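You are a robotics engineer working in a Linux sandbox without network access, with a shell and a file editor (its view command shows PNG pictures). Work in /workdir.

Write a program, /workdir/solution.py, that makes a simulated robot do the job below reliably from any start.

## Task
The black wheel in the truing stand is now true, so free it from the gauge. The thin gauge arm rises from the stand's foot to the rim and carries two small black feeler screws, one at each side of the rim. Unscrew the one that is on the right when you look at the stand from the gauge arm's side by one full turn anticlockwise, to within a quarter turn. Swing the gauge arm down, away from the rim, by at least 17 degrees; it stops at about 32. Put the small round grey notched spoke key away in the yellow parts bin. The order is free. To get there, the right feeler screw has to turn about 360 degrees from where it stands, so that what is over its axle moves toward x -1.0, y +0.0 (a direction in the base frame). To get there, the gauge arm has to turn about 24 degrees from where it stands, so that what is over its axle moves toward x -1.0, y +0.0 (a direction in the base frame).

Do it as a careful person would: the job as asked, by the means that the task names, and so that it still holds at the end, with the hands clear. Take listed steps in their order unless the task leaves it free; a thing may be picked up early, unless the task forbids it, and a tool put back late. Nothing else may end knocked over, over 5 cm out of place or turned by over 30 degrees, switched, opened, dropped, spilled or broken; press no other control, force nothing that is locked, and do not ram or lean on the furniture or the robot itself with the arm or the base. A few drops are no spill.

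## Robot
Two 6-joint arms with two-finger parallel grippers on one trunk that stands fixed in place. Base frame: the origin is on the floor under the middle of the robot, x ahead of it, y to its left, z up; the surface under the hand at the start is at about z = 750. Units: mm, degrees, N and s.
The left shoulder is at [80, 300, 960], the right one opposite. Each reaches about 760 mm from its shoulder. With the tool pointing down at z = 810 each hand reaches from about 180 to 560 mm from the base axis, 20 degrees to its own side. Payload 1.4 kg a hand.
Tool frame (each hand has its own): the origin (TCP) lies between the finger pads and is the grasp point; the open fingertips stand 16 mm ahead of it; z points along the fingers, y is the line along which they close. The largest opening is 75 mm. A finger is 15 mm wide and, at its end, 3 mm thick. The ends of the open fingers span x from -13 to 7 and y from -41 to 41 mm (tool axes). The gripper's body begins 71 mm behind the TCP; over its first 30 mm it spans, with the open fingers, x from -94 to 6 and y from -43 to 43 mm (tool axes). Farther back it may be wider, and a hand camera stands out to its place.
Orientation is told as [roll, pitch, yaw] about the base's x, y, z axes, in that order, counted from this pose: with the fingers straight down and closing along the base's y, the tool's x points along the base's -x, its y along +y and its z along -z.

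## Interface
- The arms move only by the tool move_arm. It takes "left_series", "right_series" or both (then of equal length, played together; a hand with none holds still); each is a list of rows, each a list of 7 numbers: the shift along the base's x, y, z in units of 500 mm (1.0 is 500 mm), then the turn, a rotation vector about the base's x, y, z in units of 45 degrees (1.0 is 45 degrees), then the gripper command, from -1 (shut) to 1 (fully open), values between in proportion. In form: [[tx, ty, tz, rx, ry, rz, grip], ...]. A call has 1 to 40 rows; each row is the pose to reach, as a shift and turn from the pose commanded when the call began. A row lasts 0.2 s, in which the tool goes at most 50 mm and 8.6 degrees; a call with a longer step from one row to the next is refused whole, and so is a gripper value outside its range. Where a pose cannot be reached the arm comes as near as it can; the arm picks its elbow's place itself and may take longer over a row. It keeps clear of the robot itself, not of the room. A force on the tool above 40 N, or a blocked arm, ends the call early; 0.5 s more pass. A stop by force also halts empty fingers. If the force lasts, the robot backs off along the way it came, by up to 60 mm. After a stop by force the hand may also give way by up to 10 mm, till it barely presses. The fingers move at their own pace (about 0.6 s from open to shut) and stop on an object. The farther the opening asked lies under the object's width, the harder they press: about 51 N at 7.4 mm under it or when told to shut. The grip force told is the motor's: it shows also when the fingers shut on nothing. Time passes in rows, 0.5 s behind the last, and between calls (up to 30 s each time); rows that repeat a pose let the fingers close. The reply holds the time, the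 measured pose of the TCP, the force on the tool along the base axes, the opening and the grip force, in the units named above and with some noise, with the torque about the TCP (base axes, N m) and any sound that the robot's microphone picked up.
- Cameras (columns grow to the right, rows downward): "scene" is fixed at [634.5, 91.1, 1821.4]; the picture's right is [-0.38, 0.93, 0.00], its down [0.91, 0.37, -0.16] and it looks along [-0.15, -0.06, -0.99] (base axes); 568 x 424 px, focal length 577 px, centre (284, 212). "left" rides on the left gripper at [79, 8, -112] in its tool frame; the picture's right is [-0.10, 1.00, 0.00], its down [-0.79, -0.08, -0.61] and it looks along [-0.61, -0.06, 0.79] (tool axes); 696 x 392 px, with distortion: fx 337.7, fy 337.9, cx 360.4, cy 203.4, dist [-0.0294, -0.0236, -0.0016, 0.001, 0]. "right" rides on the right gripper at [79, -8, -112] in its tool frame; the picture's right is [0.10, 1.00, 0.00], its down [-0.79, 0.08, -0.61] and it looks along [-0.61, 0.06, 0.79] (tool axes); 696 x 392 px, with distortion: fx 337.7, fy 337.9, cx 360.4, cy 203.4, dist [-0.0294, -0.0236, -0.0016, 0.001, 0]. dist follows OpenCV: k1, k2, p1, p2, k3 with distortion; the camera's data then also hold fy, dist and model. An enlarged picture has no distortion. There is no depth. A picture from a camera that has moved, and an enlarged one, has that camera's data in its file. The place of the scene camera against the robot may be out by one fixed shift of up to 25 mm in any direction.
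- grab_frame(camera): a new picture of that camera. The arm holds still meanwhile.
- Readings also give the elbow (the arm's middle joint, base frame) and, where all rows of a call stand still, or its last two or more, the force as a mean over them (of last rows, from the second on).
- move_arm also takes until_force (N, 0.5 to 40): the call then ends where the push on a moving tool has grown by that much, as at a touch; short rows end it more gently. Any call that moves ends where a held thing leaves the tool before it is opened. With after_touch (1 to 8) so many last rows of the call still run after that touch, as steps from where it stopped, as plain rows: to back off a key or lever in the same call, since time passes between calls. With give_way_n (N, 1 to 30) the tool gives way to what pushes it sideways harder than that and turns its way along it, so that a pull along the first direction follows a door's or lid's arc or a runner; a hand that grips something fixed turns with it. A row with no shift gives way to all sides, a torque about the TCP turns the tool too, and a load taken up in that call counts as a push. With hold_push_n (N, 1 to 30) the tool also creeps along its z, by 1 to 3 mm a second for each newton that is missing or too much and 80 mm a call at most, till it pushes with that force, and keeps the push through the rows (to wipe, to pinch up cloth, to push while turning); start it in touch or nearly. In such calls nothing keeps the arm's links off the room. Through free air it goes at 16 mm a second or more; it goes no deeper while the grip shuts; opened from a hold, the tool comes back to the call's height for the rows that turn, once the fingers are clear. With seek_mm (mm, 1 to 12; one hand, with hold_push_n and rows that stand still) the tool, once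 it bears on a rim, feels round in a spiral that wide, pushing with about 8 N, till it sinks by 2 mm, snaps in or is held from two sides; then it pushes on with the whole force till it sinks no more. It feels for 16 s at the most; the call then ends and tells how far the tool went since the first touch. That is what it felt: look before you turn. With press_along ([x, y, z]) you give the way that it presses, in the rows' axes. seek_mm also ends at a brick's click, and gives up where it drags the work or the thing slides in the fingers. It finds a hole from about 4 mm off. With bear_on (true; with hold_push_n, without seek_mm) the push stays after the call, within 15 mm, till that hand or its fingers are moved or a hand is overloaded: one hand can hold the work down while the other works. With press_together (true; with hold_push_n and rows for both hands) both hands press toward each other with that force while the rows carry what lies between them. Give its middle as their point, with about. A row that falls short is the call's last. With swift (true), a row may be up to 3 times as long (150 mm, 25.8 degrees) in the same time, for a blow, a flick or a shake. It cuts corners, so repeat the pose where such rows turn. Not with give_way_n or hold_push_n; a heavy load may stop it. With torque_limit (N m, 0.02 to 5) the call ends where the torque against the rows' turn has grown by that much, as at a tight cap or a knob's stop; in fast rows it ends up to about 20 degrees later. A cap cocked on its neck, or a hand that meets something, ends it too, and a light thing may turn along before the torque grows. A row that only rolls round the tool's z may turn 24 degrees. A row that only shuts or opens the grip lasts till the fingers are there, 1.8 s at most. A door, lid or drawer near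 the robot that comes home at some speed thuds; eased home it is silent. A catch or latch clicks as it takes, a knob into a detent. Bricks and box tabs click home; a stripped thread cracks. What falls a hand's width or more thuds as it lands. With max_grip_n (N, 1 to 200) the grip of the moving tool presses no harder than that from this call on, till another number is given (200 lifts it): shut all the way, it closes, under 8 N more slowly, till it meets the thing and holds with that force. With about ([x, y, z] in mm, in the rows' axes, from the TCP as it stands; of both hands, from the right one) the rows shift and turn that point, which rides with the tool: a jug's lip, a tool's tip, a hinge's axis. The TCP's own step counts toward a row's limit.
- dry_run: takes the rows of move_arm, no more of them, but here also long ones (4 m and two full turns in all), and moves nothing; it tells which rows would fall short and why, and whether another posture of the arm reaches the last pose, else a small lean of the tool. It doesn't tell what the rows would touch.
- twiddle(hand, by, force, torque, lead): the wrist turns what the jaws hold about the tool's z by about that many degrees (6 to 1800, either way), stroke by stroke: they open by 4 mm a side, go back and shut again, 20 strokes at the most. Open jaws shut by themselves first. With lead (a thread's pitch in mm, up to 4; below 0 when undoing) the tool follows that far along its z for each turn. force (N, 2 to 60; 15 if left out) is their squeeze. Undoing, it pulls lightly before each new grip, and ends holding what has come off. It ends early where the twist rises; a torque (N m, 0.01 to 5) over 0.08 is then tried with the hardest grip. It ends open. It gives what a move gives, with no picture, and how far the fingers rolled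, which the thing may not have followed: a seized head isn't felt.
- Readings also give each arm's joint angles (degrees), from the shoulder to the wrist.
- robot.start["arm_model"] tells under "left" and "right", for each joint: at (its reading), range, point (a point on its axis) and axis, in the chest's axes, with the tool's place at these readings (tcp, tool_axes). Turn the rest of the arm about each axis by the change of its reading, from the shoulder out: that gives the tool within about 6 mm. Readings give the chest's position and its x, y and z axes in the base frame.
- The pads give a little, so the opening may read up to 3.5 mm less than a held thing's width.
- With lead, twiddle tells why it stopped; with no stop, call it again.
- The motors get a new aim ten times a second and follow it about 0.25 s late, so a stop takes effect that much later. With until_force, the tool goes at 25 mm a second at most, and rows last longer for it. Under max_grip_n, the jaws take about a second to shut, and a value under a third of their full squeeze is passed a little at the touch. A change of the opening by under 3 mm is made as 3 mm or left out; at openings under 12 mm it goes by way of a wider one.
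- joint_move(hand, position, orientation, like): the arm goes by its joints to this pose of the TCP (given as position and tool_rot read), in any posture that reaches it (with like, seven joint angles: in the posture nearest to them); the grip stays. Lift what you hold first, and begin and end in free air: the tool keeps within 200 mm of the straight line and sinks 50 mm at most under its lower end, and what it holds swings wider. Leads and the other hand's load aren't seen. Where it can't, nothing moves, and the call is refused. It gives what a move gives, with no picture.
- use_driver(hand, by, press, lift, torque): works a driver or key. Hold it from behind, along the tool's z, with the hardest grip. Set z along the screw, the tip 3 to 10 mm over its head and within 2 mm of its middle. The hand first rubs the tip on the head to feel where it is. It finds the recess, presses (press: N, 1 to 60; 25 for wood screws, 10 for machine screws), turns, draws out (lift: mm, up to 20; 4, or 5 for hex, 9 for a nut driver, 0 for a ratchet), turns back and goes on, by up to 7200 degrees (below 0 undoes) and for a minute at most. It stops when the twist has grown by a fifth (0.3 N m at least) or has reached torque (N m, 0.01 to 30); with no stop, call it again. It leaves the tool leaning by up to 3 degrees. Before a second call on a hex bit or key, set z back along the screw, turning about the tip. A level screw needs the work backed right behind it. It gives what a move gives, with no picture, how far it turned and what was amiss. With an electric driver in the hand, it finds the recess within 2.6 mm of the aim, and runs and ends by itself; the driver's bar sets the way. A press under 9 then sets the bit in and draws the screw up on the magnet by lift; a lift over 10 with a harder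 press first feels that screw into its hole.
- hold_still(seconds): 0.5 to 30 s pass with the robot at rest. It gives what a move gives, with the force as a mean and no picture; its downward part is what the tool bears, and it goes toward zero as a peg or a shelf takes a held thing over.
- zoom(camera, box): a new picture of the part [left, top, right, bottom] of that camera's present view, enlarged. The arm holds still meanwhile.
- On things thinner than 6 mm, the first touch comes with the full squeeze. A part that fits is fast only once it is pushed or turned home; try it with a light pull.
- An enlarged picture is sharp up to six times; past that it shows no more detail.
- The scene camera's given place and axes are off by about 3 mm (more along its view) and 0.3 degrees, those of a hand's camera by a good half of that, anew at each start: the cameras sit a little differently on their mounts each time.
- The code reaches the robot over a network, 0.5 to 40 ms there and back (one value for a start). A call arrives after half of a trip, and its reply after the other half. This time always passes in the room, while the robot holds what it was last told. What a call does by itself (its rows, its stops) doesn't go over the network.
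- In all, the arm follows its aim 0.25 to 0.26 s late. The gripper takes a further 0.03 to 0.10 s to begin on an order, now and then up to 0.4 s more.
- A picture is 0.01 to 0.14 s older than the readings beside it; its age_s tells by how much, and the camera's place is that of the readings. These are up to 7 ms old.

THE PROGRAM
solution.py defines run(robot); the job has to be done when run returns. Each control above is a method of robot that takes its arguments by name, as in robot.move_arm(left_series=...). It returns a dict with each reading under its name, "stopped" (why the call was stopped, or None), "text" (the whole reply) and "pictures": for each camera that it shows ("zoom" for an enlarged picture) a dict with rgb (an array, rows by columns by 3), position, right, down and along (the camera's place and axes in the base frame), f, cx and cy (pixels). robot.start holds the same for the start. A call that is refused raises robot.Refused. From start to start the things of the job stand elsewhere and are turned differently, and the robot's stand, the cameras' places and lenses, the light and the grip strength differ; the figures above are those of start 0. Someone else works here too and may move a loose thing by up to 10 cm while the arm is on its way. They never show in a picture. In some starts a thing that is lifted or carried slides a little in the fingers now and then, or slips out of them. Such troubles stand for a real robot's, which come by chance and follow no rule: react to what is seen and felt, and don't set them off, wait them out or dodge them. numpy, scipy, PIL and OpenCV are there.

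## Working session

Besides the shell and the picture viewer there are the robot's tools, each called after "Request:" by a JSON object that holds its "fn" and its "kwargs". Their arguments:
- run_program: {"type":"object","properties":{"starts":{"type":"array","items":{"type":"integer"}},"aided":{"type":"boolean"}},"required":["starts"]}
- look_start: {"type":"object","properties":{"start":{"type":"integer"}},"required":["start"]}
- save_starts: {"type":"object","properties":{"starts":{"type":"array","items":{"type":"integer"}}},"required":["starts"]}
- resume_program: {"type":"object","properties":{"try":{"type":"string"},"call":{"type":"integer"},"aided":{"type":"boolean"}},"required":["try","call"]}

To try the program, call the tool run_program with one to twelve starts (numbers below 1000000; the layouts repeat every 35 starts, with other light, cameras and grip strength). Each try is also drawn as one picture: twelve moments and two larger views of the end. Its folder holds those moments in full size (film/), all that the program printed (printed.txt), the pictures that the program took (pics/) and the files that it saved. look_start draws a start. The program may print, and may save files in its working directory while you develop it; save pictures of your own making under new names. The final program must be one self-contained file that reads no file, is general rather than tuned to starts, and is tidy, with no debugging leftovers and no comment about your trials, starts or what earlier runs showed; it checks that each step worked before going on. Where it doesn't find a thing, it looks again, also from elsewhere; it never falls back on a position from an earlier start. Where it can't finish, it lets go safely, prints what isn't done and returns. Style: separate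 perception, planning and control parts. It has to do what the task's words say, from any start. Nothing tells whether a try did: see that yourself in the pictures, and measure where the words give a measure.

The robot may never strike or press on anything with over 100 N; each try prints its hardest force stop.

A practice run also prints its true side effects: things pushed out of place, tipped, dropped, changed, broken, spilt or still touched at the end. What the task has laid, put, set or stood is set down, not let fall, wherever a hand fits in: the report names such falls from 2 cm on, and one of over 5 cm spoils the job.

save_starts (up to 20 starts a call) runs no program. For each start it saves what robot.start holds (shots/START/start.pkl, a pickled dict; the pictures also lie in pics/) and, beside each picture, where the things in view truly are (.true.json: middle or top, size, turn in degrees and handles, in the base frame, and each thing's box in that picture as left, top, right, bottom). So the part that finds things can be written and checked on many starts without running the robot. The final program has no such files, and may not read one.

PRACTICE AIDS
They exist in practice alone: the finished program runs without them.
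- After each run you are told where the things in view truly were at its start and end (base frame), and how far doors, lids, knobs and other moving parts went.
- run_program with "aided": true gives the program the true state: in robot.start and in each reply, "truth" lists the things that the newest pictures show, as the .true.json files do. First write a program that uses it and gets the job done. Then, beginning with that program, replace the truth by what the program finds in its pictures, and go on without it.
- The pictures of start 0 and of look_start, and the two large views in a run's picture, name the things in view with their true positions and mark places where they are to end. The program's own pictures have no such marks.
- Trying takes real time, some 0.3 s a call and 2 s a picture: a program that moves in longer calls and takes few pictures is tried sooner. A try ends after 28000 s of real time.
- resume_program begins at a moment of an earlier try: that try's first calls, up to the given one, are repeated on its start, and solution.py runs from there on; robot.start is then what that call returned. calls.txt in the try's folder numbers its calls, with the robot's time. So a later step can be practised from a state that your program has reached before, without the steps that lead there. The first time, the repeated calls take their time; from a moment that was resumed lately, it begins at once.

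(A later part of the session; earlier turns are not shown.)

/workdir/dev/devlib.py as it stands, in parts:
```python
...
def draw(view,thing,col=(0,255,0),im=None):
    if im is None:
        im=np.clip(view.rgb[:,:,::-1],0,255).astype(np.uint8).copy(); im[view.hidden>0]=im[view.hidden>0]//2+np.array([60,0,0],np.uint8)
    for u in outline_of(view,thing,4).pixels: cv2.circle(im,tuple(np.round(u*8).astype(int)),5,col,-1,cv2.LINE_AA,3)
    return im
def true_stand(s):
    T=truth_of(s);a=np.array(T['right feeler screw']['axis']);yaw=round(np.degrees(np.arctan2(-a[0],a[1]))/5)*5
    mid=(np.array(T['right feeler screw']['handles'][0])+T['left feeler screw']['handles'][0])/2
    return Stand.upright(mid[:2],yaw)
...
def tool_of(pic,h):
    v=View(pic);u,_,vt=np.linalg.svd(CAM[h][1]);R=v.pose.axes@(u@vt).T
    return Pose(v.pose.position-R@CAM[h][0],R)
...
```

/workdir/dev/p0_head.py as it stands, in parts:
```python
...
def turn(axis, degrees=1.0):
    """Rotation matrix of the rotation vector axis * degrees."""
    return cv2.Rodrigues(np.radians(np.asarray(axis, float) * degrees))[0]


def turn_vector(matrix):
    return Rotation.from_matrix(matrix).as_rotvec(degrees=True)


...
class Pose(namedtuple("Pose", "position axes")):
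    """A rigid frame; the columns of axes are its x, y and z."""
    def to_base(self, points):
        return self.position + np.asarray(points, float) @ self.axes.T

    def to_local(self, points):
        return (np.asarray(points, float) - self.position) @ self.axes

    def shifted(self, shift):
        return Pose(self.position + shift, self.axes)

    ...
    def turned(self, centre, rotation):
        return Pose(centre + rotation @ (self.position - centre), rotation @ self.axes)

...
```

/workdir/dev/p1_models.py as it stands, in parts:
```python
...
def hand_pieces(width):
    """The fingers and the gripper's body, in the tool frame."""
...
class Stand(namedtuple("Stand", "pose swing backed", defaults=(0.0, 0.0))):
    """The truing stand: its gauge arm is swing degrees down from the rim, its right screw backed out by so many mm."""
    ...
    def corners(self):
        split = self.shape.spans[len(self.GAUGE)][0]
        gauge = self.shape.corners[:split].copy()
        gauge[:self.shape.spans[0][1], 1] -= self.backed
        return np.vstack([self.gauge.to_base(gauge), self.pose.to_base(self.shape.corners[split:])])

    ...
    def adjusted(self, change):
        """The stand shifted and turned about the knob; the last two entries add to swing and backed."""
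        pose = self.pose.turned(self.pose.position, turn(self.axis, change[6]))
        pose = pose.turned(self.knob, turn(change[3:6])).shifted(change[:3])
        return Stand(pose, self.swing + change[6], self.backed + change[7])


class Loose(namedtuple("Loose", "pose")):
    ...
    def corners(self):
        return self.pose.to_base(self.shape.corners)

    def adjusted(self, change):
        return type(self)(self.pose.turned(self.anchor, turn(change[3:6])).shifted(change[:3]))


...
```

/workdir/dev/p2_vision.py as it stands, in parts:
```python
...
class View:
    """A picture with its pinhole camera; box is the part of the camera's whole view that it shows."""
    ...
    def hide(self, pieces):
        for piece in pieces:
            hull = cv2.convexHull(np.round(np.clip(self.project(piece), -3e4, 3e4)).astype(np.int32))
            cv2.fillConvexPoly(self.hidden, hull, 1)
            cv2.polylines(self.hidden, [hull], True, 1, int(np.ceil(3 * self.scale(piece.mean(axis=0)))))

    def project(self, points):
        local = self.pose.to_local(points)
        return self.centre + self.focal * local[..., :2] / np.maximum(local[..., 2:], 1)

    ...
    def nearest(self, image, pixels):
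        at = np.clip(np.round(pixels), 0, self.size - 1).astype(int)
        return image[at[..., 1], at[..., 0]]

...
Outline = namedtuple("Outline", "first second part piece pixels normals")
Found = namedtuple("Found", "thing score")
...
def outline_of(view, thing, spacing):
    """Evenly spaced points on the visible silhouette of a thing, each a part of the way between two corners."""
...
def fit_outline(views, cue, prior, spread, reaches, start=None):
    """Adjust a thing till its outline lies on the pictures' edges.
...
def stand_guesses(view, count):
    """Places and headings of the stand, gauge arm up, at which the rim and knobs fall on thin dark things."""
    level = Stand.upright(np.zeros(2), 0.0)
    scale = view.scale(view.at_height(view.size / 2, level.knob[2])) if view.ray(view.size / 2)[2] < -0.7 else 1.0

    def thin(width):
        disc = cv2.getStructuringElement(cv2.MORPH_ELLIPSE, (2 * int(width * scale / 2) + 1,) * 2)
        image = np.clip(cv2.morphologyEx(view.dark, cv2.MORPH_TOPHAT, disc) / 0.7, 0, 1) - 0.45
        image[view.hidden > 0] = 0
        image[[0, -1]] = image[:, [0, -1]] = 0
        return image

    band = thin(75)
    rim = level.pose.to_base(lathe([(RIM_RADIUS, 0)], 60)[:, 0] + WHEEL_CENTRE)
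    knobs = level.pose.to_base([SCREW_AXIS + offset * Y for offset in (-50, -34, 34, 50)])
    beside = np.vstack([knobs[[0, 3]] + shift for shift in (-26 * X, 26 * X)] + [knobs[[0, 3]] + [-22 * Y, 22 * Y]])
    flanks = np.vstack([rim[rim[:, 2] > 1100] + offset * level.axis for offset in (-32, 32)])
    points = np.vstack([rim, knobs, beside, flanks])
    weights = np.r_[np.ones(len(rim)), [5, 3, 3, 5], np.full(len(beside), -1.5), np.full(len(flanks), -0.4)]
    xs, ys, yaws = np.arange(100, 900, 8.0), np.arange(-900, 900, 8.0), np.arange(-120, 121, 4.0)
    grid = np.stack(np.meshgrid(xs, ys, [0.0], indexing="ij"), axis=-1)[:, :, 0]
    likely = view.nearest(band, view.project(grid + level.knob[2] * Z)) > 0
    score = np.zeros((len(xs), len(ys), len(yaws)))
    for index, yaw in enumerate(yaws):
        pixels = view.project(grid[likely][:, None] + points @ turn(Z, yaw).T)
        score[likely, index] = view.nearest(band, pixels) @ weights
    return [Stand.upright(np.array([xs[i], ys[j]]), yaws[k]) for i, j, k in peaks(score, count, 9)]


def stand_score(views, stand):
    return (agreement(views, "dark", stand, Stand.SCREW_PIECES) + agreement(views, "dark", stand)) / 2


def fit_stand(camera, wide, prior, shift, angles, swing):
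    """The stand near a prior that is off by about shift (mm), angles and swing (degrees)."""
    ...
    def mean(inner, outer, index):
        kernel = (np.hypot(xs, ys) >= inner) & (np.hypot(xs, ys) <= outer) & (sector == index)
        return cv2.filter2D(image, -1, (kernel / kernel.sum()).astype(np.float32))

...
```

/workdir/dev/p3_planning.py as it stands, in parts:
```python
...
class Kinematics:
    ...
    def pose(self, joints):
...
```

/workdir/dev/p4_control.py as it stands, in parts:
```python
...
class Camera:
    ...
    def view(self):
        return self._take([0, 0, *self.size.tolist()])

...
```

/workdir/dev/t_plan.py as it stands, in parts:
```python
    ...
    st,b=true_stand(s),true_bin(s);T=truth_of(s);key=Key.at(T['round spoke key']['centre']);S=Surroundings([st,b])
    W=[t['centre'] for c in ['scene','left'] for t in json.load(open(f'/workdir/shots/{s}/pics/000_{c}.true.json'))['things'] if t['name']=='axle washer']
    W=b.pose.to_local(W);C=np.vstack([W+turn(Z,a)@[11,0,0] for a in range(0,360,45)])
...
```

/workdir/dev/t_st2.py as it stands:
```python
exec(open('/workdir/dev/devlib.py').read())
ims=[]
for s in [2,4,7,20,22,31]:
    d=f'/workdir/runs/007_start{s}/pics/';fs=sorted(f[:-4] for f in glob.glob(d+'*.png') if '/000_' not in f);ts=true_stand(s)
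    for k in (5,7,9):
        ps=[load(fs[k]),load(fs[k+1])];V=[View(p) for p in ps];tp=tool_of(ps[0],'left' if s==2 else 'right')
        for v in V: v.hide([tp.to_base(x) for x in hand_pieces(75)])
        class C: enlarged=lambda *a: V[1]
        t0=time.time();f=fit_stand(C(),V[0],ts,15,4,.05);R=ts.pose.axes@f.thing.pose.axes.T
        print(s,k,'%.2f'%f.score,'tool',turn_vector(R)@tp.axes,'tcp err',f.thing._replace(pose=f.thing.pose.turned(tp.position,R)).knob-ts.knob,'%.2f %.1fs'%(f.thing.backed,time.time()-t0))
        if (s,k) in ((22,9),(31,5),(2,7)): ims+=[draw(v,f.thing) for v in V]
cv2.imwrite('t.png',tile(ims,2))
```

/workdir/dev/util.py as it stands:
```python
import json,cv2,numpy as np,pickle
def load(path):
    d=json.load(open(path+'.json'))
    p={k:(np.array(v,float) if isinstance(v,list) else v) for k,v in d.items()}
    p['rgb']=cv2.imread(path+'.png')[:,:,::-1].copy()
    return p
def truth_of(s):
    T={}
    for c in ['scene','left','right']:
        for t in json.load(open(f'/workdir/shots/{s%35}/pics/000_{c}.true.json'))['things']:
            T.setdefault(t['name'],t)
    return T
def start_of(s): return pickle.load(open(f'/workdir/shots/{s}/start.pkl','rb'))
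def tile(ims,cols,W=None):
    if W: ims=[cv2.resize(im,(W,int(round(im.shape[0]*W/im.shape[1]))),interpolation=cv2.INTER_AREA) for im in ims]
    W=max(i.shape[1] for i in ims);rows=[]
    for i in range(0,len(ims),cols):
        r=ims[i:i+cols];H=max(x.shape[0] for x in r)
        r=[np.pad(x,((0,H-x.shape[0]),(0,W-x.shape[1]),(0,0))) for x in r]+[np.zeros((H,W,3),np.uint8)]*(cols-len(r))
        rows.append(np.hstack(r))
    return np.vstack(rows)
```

```bash
cd /workdir/dev; cat > t_tr.py <<'E'
exec(open('/workdir/dev/devlib.py').read())
for s in range(35):
    T=[]
    for c in ['scene','left','right']: T+=json.load(open(f'/workdir/shots/{s}/pics/000_{c}.true.json'))['things']
    st=true_stand(s);seen=set();o=[]
    for t in T:
        if t['name'] in('right feeler screw','left feeler screw','gauge arm') or 'wheel' in t['name'] or 'nipple' in t['name']:
            k=(t['name'],tuple(t['centre']))
            if k in seen: continue
            seen.add(k)
            o.append(t['name'][:9]+str(np.round(st.pose.to_local(t.get('pivot',t['centre']))).astype(int)).replace(' ',',').replace(',,',',')+(' %s'%t.get('now','') ))
    print(s,' '.join(sorted(o)))
E
python t_tr.py | cut -c1-330
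```

```text
0 gauge arm[,0,17,0] 0.5 left feel[-175,,22,184] 0.0 right fee[-174,-21,183] -0.0 spoke nip[-138,,2,141] -15.0
1 gauge arm[,0,17,0] 0.5 left feel[-175,,22,183] 0.0 right fee[-174,-21,183] -0.0 spoke nip[-138,,2,141] -15.0
2 gauge arm[-1,15,0] 0.5 left feel[-175,,21,184] 0.0 left hand[,18,75,260] 0.0 right fee[-175,-21,183] -0.0
3 gauge arm[,0,17,0] 0.5 left feel[-175,,22,184] 0.0 right fee[-174,-21,183] -0.0 spoke nip[-138,,2,141] -15.0 spoke nip[-160,,-1,179] -40.0
4 gauge arm[,0,17,0] 0.5 left feel[-175,,22,183] 0.0 right fee[-174,-21,183] -0.0 spoke nip[-108,,-2,109] -190.0 spoke nip[-138,,2,141] -15.0
5 gauge arm[,0,17,0] 0.5 left feel[-175,,22,184] 0.0 right fee[-174,-21,183] -0.0 spoke nip[-138,,2,141] -15.0
6 gauge arm[,0,17,0] 0.5 left feel[-175,,22,184] 0.0 right fee[-174,-21,183] -0.0 spoke nip[-138,,2,141] -15.0
7 gauge arm[,0,17,0] 0.5 left feel[-175,,22,183] 0.0 right fee[-174,-21,183] -0.0 spoke nip[-108,,-2,109] -190.0 spoke nip[-138,,2,141] -15.0
8 gauge arm[,0,17,0] 0.5 left feel[-175,,22,184] 0.0 right fee[-174,-21,183] -0.0 spoke nip[-138,,2,141] -15.0
9 gauge arm[,0,17,0] 0.5 left feel[-175,,22,184] 0.0 right fee[-174,-21,183] -0.0 spoke nip[-138,,2,141] -15.0
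10 gauge arm[,0,17,0] 0.5 left feel[-175,,22,184] 0.0 right fee[-174,-21,183] -0.0 spoke nip[-138,,2,141] -15.0 spoke nip[-160,,-1,179] -40.0
11 gauge arm[,0,17,0] 0.5 left feel[-175,,22,184] 0.0 right fee[-174,-21,183] -0.0 spoke nip[-138,,2,141] -15.0
12 gauge arm[,0,17,0] 0.5 left feel[-175,,22,183] 0.0 right fee[-174,-21,183] -0.0 spoke nip[-138,,2,141] -15.0
13 gauge arm[,0,17,0] 0.5 left feel[-175,,22,184] 0.0 right fee[-174,-21,183] -0.0 spoke nip[-138,,2,141] -15.0
14 gauge arm[,0,17,0] 0.5 left feel[-175,,22,183] 0.0 right fee[-174,-21,183] -0.0 spoke nip[-160,,-1,179] -40.0
15 gauge arm[,0,17,0] 0.5 left feel[-175,,22,184] 0.0 right fee[-174,-21,183] -0.0 spoke nip[-160,,-1,179] -40.0
16 gauge arm[,0,17,0] 0.5 left feel[-175,,22,183] 0.0 right fee[-174,-21,183] -0.0 spoke nip[-108,,-2,109] -190.0 spoke nip[-138,,2,141] -15.0 spoke nip[-163,-655,,20] 0.0
17 gauge arm[,0,17,0] 0.5 left feel[-175,,22,184] 0.0 right fee[-174,-21,183] -0.0
18 gauge arm[,0,17,0] 0.5 left feel[-175,,22,183] 0.0 right fee[-174,-21,183] -0.0 spoke nip[-138,,2,141] -15.0 spoke nip[-71,,1,85] -55.0
19 gauge arm[,0,17,0] 0.5 left feel[-175,,22,184] 0.0 right fee[-174,-21,183] -0.0 spoke nip[-138,,2,141] -15.0
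20 gauge arm[,0,17,0] 0.5 left feel[-175,,22,184] 0.0 right fee[-174,-21,183] -0.0
21 gauge arm[,0,17,0] 0.5 left feel[-175,,22,184] 0.0 right fee[-174,-21,183] -0.0 right han[,18,-74,260] -0.0 spoke nip[-108,,-2,109] -190.0 spoke nip[-138,,2,141] -15.0 spoke nip[-140,-693,,23] 0.0 spoke nip[-177,-615,,11] 0.0
22 gauge arm[,0,17,0] 0.5 left feel[-175,,22,183] 0.0 right fee[-174,-21,183] -0.0 spoke nip[-138,,2,141] -15.0 spoke nip[-160,,-1,179] -40.0
23 gauge arm[,0,17,0] 0.5 left feel[-175,,22,184] 0.0 right fee[-174,-21,183] -0.0
24 gauge arm[,0,17,0] 0.5 left feel[-175,,22,183] 0.0 right fee[-174,-21,183] -0.0 spoke nip[-138,,2,141] -15.0
25 gauge arm[,0,17,0] 0.5 left feel[-175,,22,184] 0.0 right fee[-174,-21,183] -0.0 spoke nip[-138,,2,141] -15.0 spoke nip[-160,,-1,179] -40.0
26 gauge arm[,0,17,0] 0.5 left feel[-175,,22,184] 0.0 right fee[-174,-21,183] -0.0
27 gauge arm[,0,17,0] 0.5 left feel[-175,,22,184] 0.0 right fee[-174,-21,183] -0.0
28 gauge arm[,0,17,0] 0.5 left feel[-175,,22,184] 0.0 right fee[-174,-21,183] -0.0 spoke nip[-138,,2,141] -15.0
29 gauge arm[,0,17,0] 0.5 left feel[-175,,22,184] 0.0 right fee[-174,-21,183] -0.0 spoke nip[-138,,2,141] -15.0
30 gauge arm[,0,17,0] 0.5 left feel[-175,,22,184] 0.0 right fee[-174,-21,183] -0.0 spoke nip[-138,,2,141] -15.0 spoke nip[-160,,-1,179] -40.0
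31 gauge arm[,0,17,0] 0.5 left feel[-175,,22,184] 0.0 right fee[-174,-21,183] -0.0 spoke nip[-138,,2,141] -15.0
32 gauge arm[,0,17,0] 0.5 left feel[-175,,22,183] 0.0 right fee[-174,-21,183] -0.0 spoke nip[-108,,-2,109] -190.0 spoke nip[-138,,2,141] -15.0
33 gauge arm[,0,17,0] 0.5 left feel[-175,,22,184] 0.0 right fee[-174,-21,183] -0.0 spoke nip[-138,,2,141] -15.0 spoke nip[-163,-655,,20] 0.0 spoke nip[-177,-615,,11] 0.0 spoke nip[-181,-571,,8] 0.0
34 gauge arm[,0,17,0] 0.5 left feel[-175,,22,184] 0.0 right fee[-174,-21,183] -0.0 spoke nip[-138,,2,141] -15.0
```

```bash
cd /workdir/dev; python t_st2.py
```

```text
2 5 0.38 tool [-0.3  3.1 -0.7] tcp err [-15.2  -8.8  11.9] -0.13 0.4s
2 7 0.41 tool [ 1.6 -0.   3.6] tcp err [-7.7 -2.6 10.4] -0.81 0.5s
2 9 0.51 tool [ 1.8 -3.   4.1] tcp err [0.5 4.  6.3] 0.25 0.5s
4 5 0.68 tool [-1.4 -0.   1.1] tcp err [12.5  9.4 -8.7] 0.30 0.4s
4 7 0.72 tool [-1.4 -0.4  1.6] tcp err [ 5.9  7.  -6.8] 0.04 0.5s
4 9 0.84 tool [-1.1 -0.3  2.3] tcp err [ 5.3  6.1 -4.6] 0.16 0.6s
7 5 0.86 tool [ 0.7 -0.3  0.9] tcp err [-1.   4.3  7.4] 0.15 0.4s
7 7 0.83 tool [ 1.  -0.5  0.7] tcp err [-2.   4.7  8. ] 0.03 0.5s
7 9 0.86 tool [ 1.2 -0.2  0.5] tcp err [-3.5  4.   8.7] 0.14 0.6s
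20 5 0.78 tool [ 1.1 -1.5 -1.9] tcp err [-5.2 -5.  11.7] 0.25 0.4s
20 7 0.52 tool [ 2.4 -1.3 -0. ] tcp err [-11.4  -3.8  13. ] 0.46 0.5s
20 9 0.69 tool [ 1.6 -1.5 -1.3] tcp err [-6.8 -1.7  9.9] 0.49 0.6s
22 5 0.58 tool [ 1.4 -1.6  1.8] tcp err [ 0.5 11.1 -2.3] -0.05 0.4s
22 7 0.55 tool [ 1.4 -1.4  2.4] tcp err [-6.   7.3  4.1] -0.55 0.5s
22 9 0.50 tool [ 1.5 -1.9  2.6] tcp err [0.4 8.5 3.5] -0.09 0.6s
31 5 0.42 tool [-0.2  1.6  1. ] tcp err [15.8  6.4 -6.6] 0.05 0.4s
31 7 0.65 tool [1.3 0.3 2.5] tcp err [ 5.5  7.5 -1.8] -0.19 0.5s
31 9 0.65 tool [ 1.5 -0.4  2.9] tcp err [12.4  9.8  3.3] 0.47 0.5s
```

View /workdir/dev/t.png

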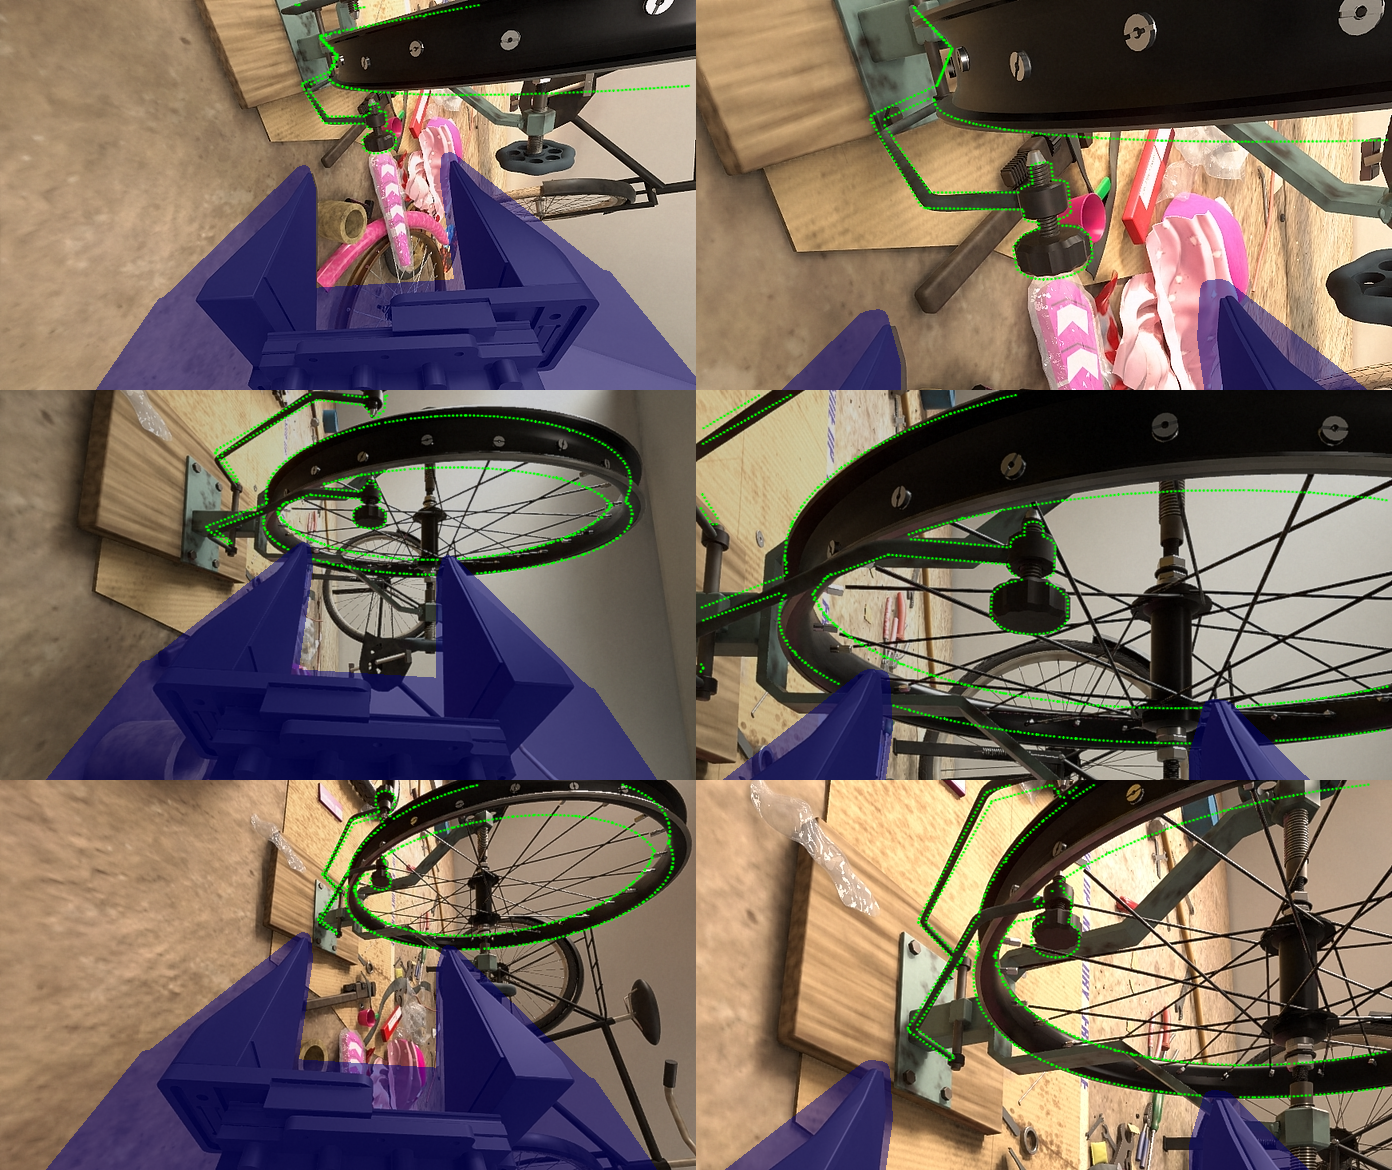

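```bash
cd /workdir/dev; cat > t_st3.py <<'E'
exec(open('/workdir/dev/devlib.py').read())
ims=[]
rng=np.random.default_rng(0)
for s in [2,22,31,20,4]:
    d=f'/workdir/runs/007_start{s}/pics/';fs=sorted(f[:-4] for f in glob.glob(d+'*.png') if '/000_' not in f);ts=true_stand(s)
    for k in (5,7,9):
        ps=[load(fs[k]),load(fs[k+1])];V=[View(p) for p in ps];tp=tool_of(ps[0],'left' if s==2 else 'right')
        for v in V: v.hide([tp.to_base(x) for x in hand_pieces(75)])
        class C: enlarged=lambda *a: V[1]
        f=fit_stand(C(),V[0],ts,15,4,.05);best=f
        for i in range(25):
            p=f.thing.adjusted(np.r_[0,0,0,rng.normal(0,3,3),0,0])
            g=fit_outline(V,'dark',p,(10,10,10,4,4,4,.05,.5),(7,5,4,3,2,1.5,1,.7,.5));sc=stand_score(V,g)
            if sc>best.score: best=Found(g,sc)
        R=ts.pose.axes@best.thing.pose.axes.T
        print(s,k,'%.2f %.2f'%(f.score,best.score),'tool',turn_vector(R)@tp.axes,'tcp err',best.thing._replace(pose=best.thing.pose.turned(tp.position,R)).knob-ts.knob,'%.2f'%best.thing.backed,'dknob',best.thing.knob-f.thing.knob)
        if (s,k) in ((22,9),(31,5),(2,7)): ims+=[draw(v,best.thing) for v in V]
cv2.imwrite('t.png',tile(ims,2))
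E
python t_st3.py
```

```text
2 5 0.38 0.58 tool [-6.   5.2  3.8] tcp err [-6.   7.6 22.8] 0.14 dknob [ 8.3  8.  -4.6]
2 7 0.41 0.75 tool [1.6 1.4 6.7] tcp err [-3.   1.6  6.2] -0.07 dknob [ 5.9  3.4 -4. ]
2 9 0.51 0.75 tool [2.1 0.  7.4] tcp err [-11.2   1.1   8.5] 0.16 dknob [-9.3 -4.7  1.1]
22 5 0.58 0.86 tool [ 0.6 -0.6  5.3] tcp err [-6.5  8.1  5.3] 0.11 dknob [-7.  -4.6  3.5]
22 7 0.55 0.83 tool [ 0.9 -0.7  5. ] tcp err [-7.1  7.3  6. ] 0.04 dknob [-1.  -0.4  0.9]
22 9 0.50 0.86 tool [ 1.1 -0.6  4.9] tcp err [-8.1  6.8  4.6] 0.11 dknob [-7.3 -2.7 -0.1]
31 5 0.42 0.79 tool [-0.   2.7  2.3] tcp err [ 5.3  7.6 -1.2] 0.36 dknob [-8.2 -0.8  4.7]
31 7 0.65 0.80 tool [0.5 2.3 2.5] tcp err [2.7 8.5 1.4] -0.01 dknob [-1.8 -0.6  1.2]
31 9 0.65 0.82 tool [0.6 2.4 2.1] tcp err [2.8 9.2 4.8] 0.30 dknob [-7.1 -2.7  0. ]
20 5 0.78 0.78 tool [ 1.1 -1.5 -1.9] tcp err [-5.2 -5.  11.7] 0.25 dknob [0. 0. 0.]
20 7 0.52 0.83 tool [ 1.8 -2.  -2.3] tcp err [-8.7 -3.5 12.2] -0.05 dknob [ 2.3  0.6 -0.9]
20 9 0.69 0.85 tool [ 1.3 -1.9 -2. ] tcp err [-9.6 -3.1  9.7] 0.29 dknob [-3.1 -1.2 -0.4]
4 5 0.68 0.82 tool [-1.2  0.   2.2] tcp err [ 3.6  3.9 -4.8] 0.41 dknob [-8.2 -5.6  4.7]
4 7 0.72 0.84 tool [-1.1 -0.2  2.4] tcp err [ 2.2  5.8 -5.1] 0.05 dknob [-3.3 -1.5  1.8]
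4 9 0.84 0.84 tool [-1.1 -0.3  2.3] tcp err [ 5.3  6.1 -4.6] 0.16 dknob [0. 0. 0.]
```

View /workdir/dev/t.png

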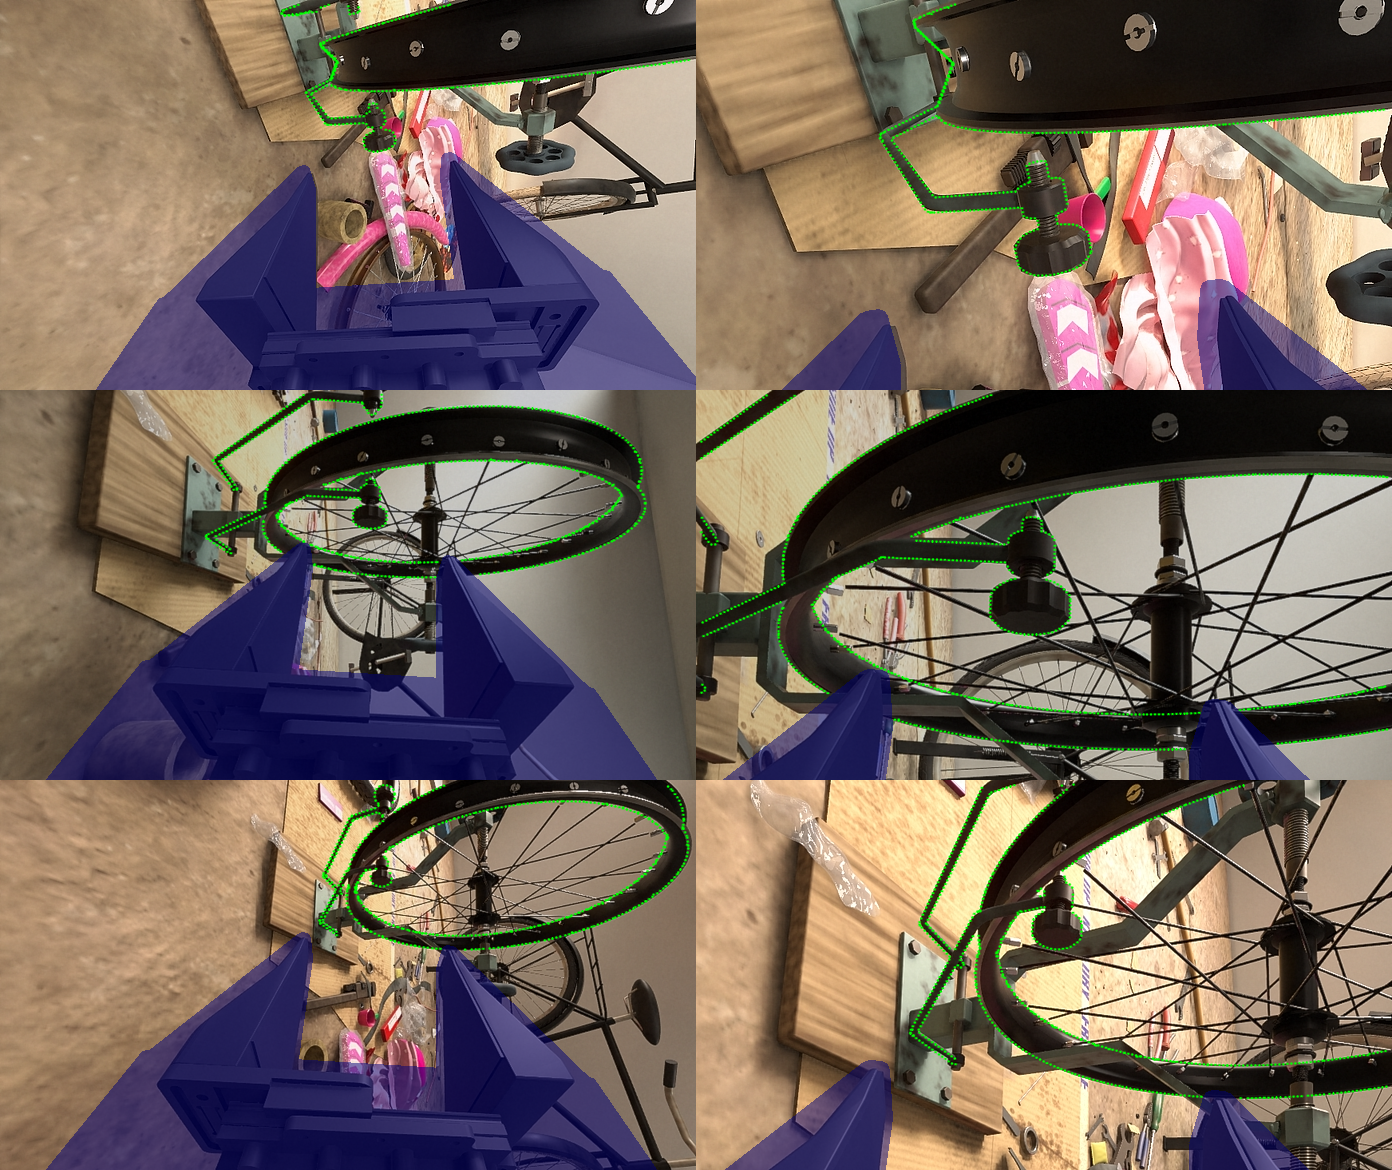

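```bash
cd /workdir/dev; cat > mk_cases.py <<'E'
exec(open('/workdir/dev/devlib.py').read())
rng=np.random.default_rng(0);cases=[]
for s in [2,22,31,20,4,7]:
    d=f'/workdir/runs/007_start{s}/pics/';fs=sorted(f[:-4] for f in glob.glob(d+'*.png') if '/000_' not in f);ts=true_stand(s)
    print(s,len(fs))
    for k in (5,7,9):
        ps=[load(fs[k]),load(fs[k+1])];V=[View(p) for p in ps];tp=tool_of(ps[0],'left' if s==2 else 'right')
        for v in V: v.hide([tp.to_base(x) for x in hand_pieces(75)])
        class C: enlarged=lambda *a: V[1]
        best=fit_stand(C(),V[0],ts,15,4,.05)
        for i in range(120 if s==2 else 40):
            p=best.thing.adjusted(np.r_[rng.normal(0,2,3),rng.normal(0,3,3),0,0])
            g=fit_outline(V,'dark',p,(10,10,10,4,4,4,.05,.5),(12,7,5,4,3,2,1.5,1,.7,.5)[i%2:]);sc=stand_score(V,g)
            if sc>best.score: best=Found(g,sc)
        R=ts.pose.axes@best.thing.pose.axes.T
        print(s,k,'%.2f'%best.score,'tool',turn_vector(R)@tp.axes,'tcp err',best.thing._replace(pose=best.thing.pose.turned(tp.position,R)).knob-ts.knob,'dist',np.linalg.norm(V[0].pose.position-best.thing.knob).round())
        cases.append((s,k,fs[k],fs[k+1],tuple(tp),tuple(best.thing.pose),best.score))
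pickle.dump(cases,open('cases.pkl','wb'))
E
python mk_cases.py
```

```text
2 11
2 5 0.69 tool [0.7 1.7 7.5] tcp err [-1.6 -1.5  2.3] dist 293.0
2 7 0.75 tool [1.6 1.5 6.7] tcp err [-3.1  1.6  6.3] dist 192.0
2 9 0.76 tool [5.2 2.3 7.9] tcp err [-18.   -0.5   6.9] dist 173.0
22 11
22 5 0.88 tool [ 0.6 -0.6  5.1] tcp err [-5.8  8.6  5. ] dist 289.0
22 7 0.84 tool [ 0.9 -0.8  5. ] tcp err [-7.4  7.   6.2] dist 186.0
22 9 0.85 tool [ 1.1 -0.6  4.9] tcp err [-8.3  6.8  4.6] dist 182.0
31 11
31 5 0.81 tool [-0.   2.6  2.5] tcp err [ 3.8  6.  -0.1] dist 301.0
31 7 0.81 tool [0.5 2.3 2.5] tcp err [2.8 8.5 1.4] dist 200.0
31 9 0.81 tool [0.7 2.3 2.1] tcp err [2.5 9.1 4.7] dist 195.0
20 11
20 5 0.78 tool [ 1.1 -1.5 -1.9] tcp err [-5.2 -5.  11.7] dist 281.0
20 7 0.88 tool [ 1.3 -2.1 -2.1] tcp err [-6.6 -2.7 11.7] dist 180.0
20 9 0.85 tool [ 1.3 -1.9 -2. ] tcp err [-9.5 -3.1  9.7] dist 177.0
4 11
4 5 0.81 tool [-1.2  0.1  2.2] tcp err [ 3.5  3.8 -4.6] dist 301.0
4 7 0.84 tool [-1.1 -0.2  2.4] tcp err [ 2.2  5.8 -5.1] dist 200.0
4 9 0.84 tool [-1.1 -0.3  2.3] tcp err [ 5.3  6.  -4.6] dist 195.0
7 11
7 5 0.86 tool [ 0.7 -0.3  0.9] tcp err [-1.   4.3  7.4] dist 291.0
7 7 0.86 tool [ 1.  -0.5  0.6] tcp err [-1.3  4.9  7.6] dist 189.0
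7 9 0.86 tool [ 1.2 -0.2  0.5] tcp err [-3.5  3.9  8.7] dist 185.0
```

```bash
cd /workdir/dev; cat > t_st4.py <<'E'
exec(open('/workdir/dev/devlib.py').read())
def outline_points(thing,outline):
    c=thing.corners();return c[outline.first]*(1-outline.part)+c[outline.second]*outline.part
def search(view,cue,prior,spread,rng,N=1500,blurs=(12,9,7,5,4,3),soft=.1,keepn=40):
    outline=outline_of(view,prior,4)
    if len(outline.pixels)<10: return np.zeros(len(spread))
    pts=outline_points(prior,outline)
    w=1/(1+(np.linalg.norm(pts-prior.anchor,axis=1)/30)**2)+.08
    idx=np.searchsorted(np.cumsum(w),np.linspace(0,w.sum(),152)[1:-1])
    outline=Outline(*(a[idx] for a in outline));pts=pts[idx]
    J=np.array([outline_points(prior.adjusted(st),outline)-pts for st in .01*np.eye(len(spread))])/.01
    ch=rng.normal(size=(N,len(spread)))*spread
    for b in blurs:
        im=cv2.GaussianBlur(getattr(view,cue),(0,0),b)
        sl=np.stack(np.gradient(im)[::-1],axis=-1)*b
        sl/=np.linalg.norm(sl,axis=-1,keepdims=True)+soft
        sl[view.hidden>0]=0;sl[[0,-1]]=sl[:,[0,-1]]=0
        px=view.project(pts+np.tensordot(ch,J,1))
        sc=-(view.nearest(sl,px)*outline.normals).sum(-1).mean(-1)-.003*((ch/spread)**2).sum(1)
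        el=ch[np.argsort(-sc)[:keepn]]
        a,b2,c=rng.integers(0,keepn,(3,N))
        ch=el[a]+.5*(el[b2]-el[c])*rng.normal(size=(N,1))+rng.normal(size=ch.shape)*spread*b/60;ch[:keepn]=el
    return el[0]
if __name__=='__main__':
  cases=pickle.load(open('cases.pkl','rb'));rng=np.random.default_rng(1)
  kw=eval('dict(%s)'%(sys.argv[1] if len(sys.argv)>1 else ''));tot=[];t0=time.time()
  for s,k,f0,f1,tp,P,sc in cases:
    V=[View(load(f0)),View(load(f1))];tp=Pose(*tp);ts=Stand(Pose(*P));ok=0
    for v in V: v.hide([tp.to_base(x) for x in hand_pieces(75)])
    s0=stand_score(V[:1],ts)
    for i in range(8):
        prior=Stand(ts.pose.turned(tp.position,turn(rng.normal(0,3,3))).shifted(rng.normal(0,8,3)))
        d=np.linalg.norm(prior.knob-tp.position)*.05
        spread=np.r_[[np.hypot(10,d)]*3,3.5,3.5,3.5,.05,.01]
        ch=search(V[0],'dark',prior,spread,rng,**kw)
        g=fit_outline(V[:1],'dark',prior,spread,(5,4,3,2,1.5,1),ch)
        ok+=stand_score(V[:1],g)>s0-.06 and np.linalg.norm(g.knob-ts.knob)<3
    tot.append(ok)
  print(kw,tot,sum(tot)/8/len(tot),(time.time()-t0)/8/len(tot))
E
python t_st4.py & python t_st4.py "soft=.3"; wait; python t_st4.py "N=3000,keepn=60" & python t_st4.py "blurs=(10,8,8,6,6,4,4,3,2)"; wait
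```

```text
{} [np.int64(4), np.int64(6), np.int64(6), np.int64(7), np.int64(8), np.int64(8), np.int64(8), np.int64(5), np.int64(8), np.int64(7), np.int64(5), np.int64(8), np.int64(2), np.int64(7), np.int64(8), np.int64(7), np.int64(8), np.int64(8)] 0.8333333333333334 0.4273216476043065
{'soft': 0.3} [np.int64(4), np.int64(8), np.int64(6), np.int64(7), np.int64(8), np.int64(8), np.int64(8), np.int64(5), np.int64(8), np.int64(7), np.int64(5), np.int64(8), np.int64(0), np.int64(8), np.int64(8), np.int64(8), np.int64(8), np.int64(8)] 0.8472222222222222 0.42755454116397434
{'N': 3000, 'keepn': 60} [np.int64(3), np.int64(8), np.int64(6), np.int64(8), np.int64(8), np.int64(8), np.int64(7), np.int64(6), np.int64(8), np.int64(8), np.int64(8), np.int64(8), np.int64(0), np.int64(8), np.int64(8), np.int64(8), np.int64(7), np.int64(8)] 0.8680555555555556 0.5963112993372811
{'blurs': (10, 8, 8, 6, 6, 4, 4, 3, 2)} [np.int64(6), np.int64(4), np.int64(7), np.int64(7), np.int64(8), np.int64(8), np.int64(8), np.int64(5), np.int64(8), np.int64(7), np.int64(8), np.int64(8), np.int64(3), np.int64(8), np.int64(7), np.int64(8), np.int64(8), np.int64(8)] 0.875 0.5984694212675095
```

```bash
cd /workdir/dev; cat > t_st5.py <<'E'
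__name__='x'
exec(open('t_st4.py').read())
cases=pickle.load(open('cases.pkl','rb'));rng=np.random.default_rng(1)
kw=eval('dict(%s)'%(sys.argv[1] if len(sys.argv)>1 else ''));tot=[];t0=time.time()
for s,k,f0,f1,tp,P,sc in cases:
    V=[View(load(f0)),View(load(f1))];tp=Pose(*tp);ts=Stand(Pose(*P));ok=0
    for v in V: v.hide([tp.to_base(x) for x in hand_pieces(75)])
    s0=stand_score(V[:1],ts);o=[]
    for i in range(6):
        prior=Stand(ts.pose.turned(tp.position,turn(rng.normal(0,3,3))).shifted(rng.normal(0,10,3)))
        d=np.linalg.norm(prior.knob-tp.position)*.05
        spread=np.r_[[np.hypot(12,d)]*3,3.5,3.5,3.5,.05,.01]
        best=Found(prior,0);n=0
        for j in range(10):
            base=best.thing if j%2 else prior
            sp=spread*(np.r_[[.4]*3,.7,.7,.7,1,1] if j%2 else 1)
            bl=(5,4,4,3,2,2) if j%2 else [(12,9,7,5,4,3),(8,6,5,4,3,2),(5,5,4,4,3,2)][j//2%3]
            ch=search(V[0],'dark',base,sp,rng,blurs=bl,**kw)
            g=fit_outline(V[:1],'dark',base,sp,(5,4,3,2,1.5,1),ch);f=Found(g,stand_score(V[:1],g));n+=1
            best=max(best,f,key=score_of)
            if best.score>.72 and j>0: break
        e=np.linalg.norm(best.thing.knob-ts.knob);ok+=e<3
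        o.append('%d:%.2f/%.1f'%(n,best.score,e))
    print(s,k,'%.2f'%s0,*o);tot.append(ok)
print(kw,sum(tot)/6/len(tot),(time.time()-t0)/6/len(tot))
E
python t_st5.py "soft=.25"
```

```text
2 5 0.67 2:0.78/3.9 2:0.77/3.3 2:0.77/1.7 2:0.75/1.0 2:0.78/0.5 2:0.79/0.8
2 7 0.74 2:0.76/1.7 2:0.80/0.8 2:0.75/1.8 2:0.74/1.2 2:0.80/1.1 2:0.80/0.9
2 9 0.71 2:0.72/2.1 2:0.73/1.9 2:0.74/1.3 2:0.74/1.2 2:0.74/1.4 2:0.73/3.0
22 5 0.89 2:0.85/0.5 2:0.84/0.9 2:0.89/0.6 2:0.85/0.5 2:0.87/0.6 2:0.89/0.3
22 7 0.80 2:0.79/0.6 2:0.79/0.6 2:0.79/0.8 2:0.78/0.7 2:0.79/0.7 2:0.79/0.6
22 9 0.86 2:0.82/0.3 2:0.82/0.3 2:0.83/0.3 2:0.82/0.3 2:0.81/0.3 2:0.83/0.3
31 5 0.76 2:0.72/0.6 5:0.74/0.7 7:0.77/0.5 5:0.74/0.9 5:0.72/0.6 10:0.72/0.7
31 7 0.80 2:0.78/1.0 2:0.79/0.9 2:0.78/1.1 2:0.78/1.0 2:0.80/0.8 2:0.79/0.9
31 9 0.76 2:0.74/1.2 2:0.78/0.3 2:0.76/0.6 2:0.75/0.8 2:0.76/0.6 2:0.76/0.3
20 5 0.75 2:0.76/0.6 2:0.73/0.7 2:0.73/0.6 2:0.73/0.5 2:0.73/0.6 2:0.73/0.7
20 7 0.90 2:0.89/0.5 2:0.90/0.5 3:0.90/0.4 2:0.90/0.3 2:0.90/0.4 2:0.90/0.4
20 9 0.84 2:0.79/1.5 2:0.81/1.5 2:0.79/1.2 2:0.79/1.2 2:0.80/1.4 2:0.80/1.2
4 5 0.75 10:0.69/0.6 10:0.69/0.6 10:0.67/0.6 10:0.68/0.7 10:0.68/0.5 10:0.67/0.5
4 7 0.81 2:0.85/0.8 2:0.83/0.9 2:0.84/1.0 2:0.82/1.1 2:0.83/0.9 2:0.83/0.8
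4 9 0.79 2:0.79/0.7 2:0.77/1.1 2:0.78/1.0 2:0.80/0.7 2:0.80/0.6 2:0.80/0.5
7 5 0.81 2:0.81/0.3 2:0.79/0.3 2:0.78/0.3 2:0.85/0.3 2:0.83/0.3 2:0.83/0.3
7 7 0.86 3:0.84/0.4 2:0.83/0.4 2:0.83/0.4 2:0.83/0.3 2:0.83/0.4 2:0.83/0.4
7 9 0.81 2:0.79/1.2 2:0.79/1.3 2:0.78/1.3 2:0.78/0.9 2:0.78/1.3 2:0.80/1.3
{'soft': 0.25} 0.9814814814814815 0.5811923013793098
```

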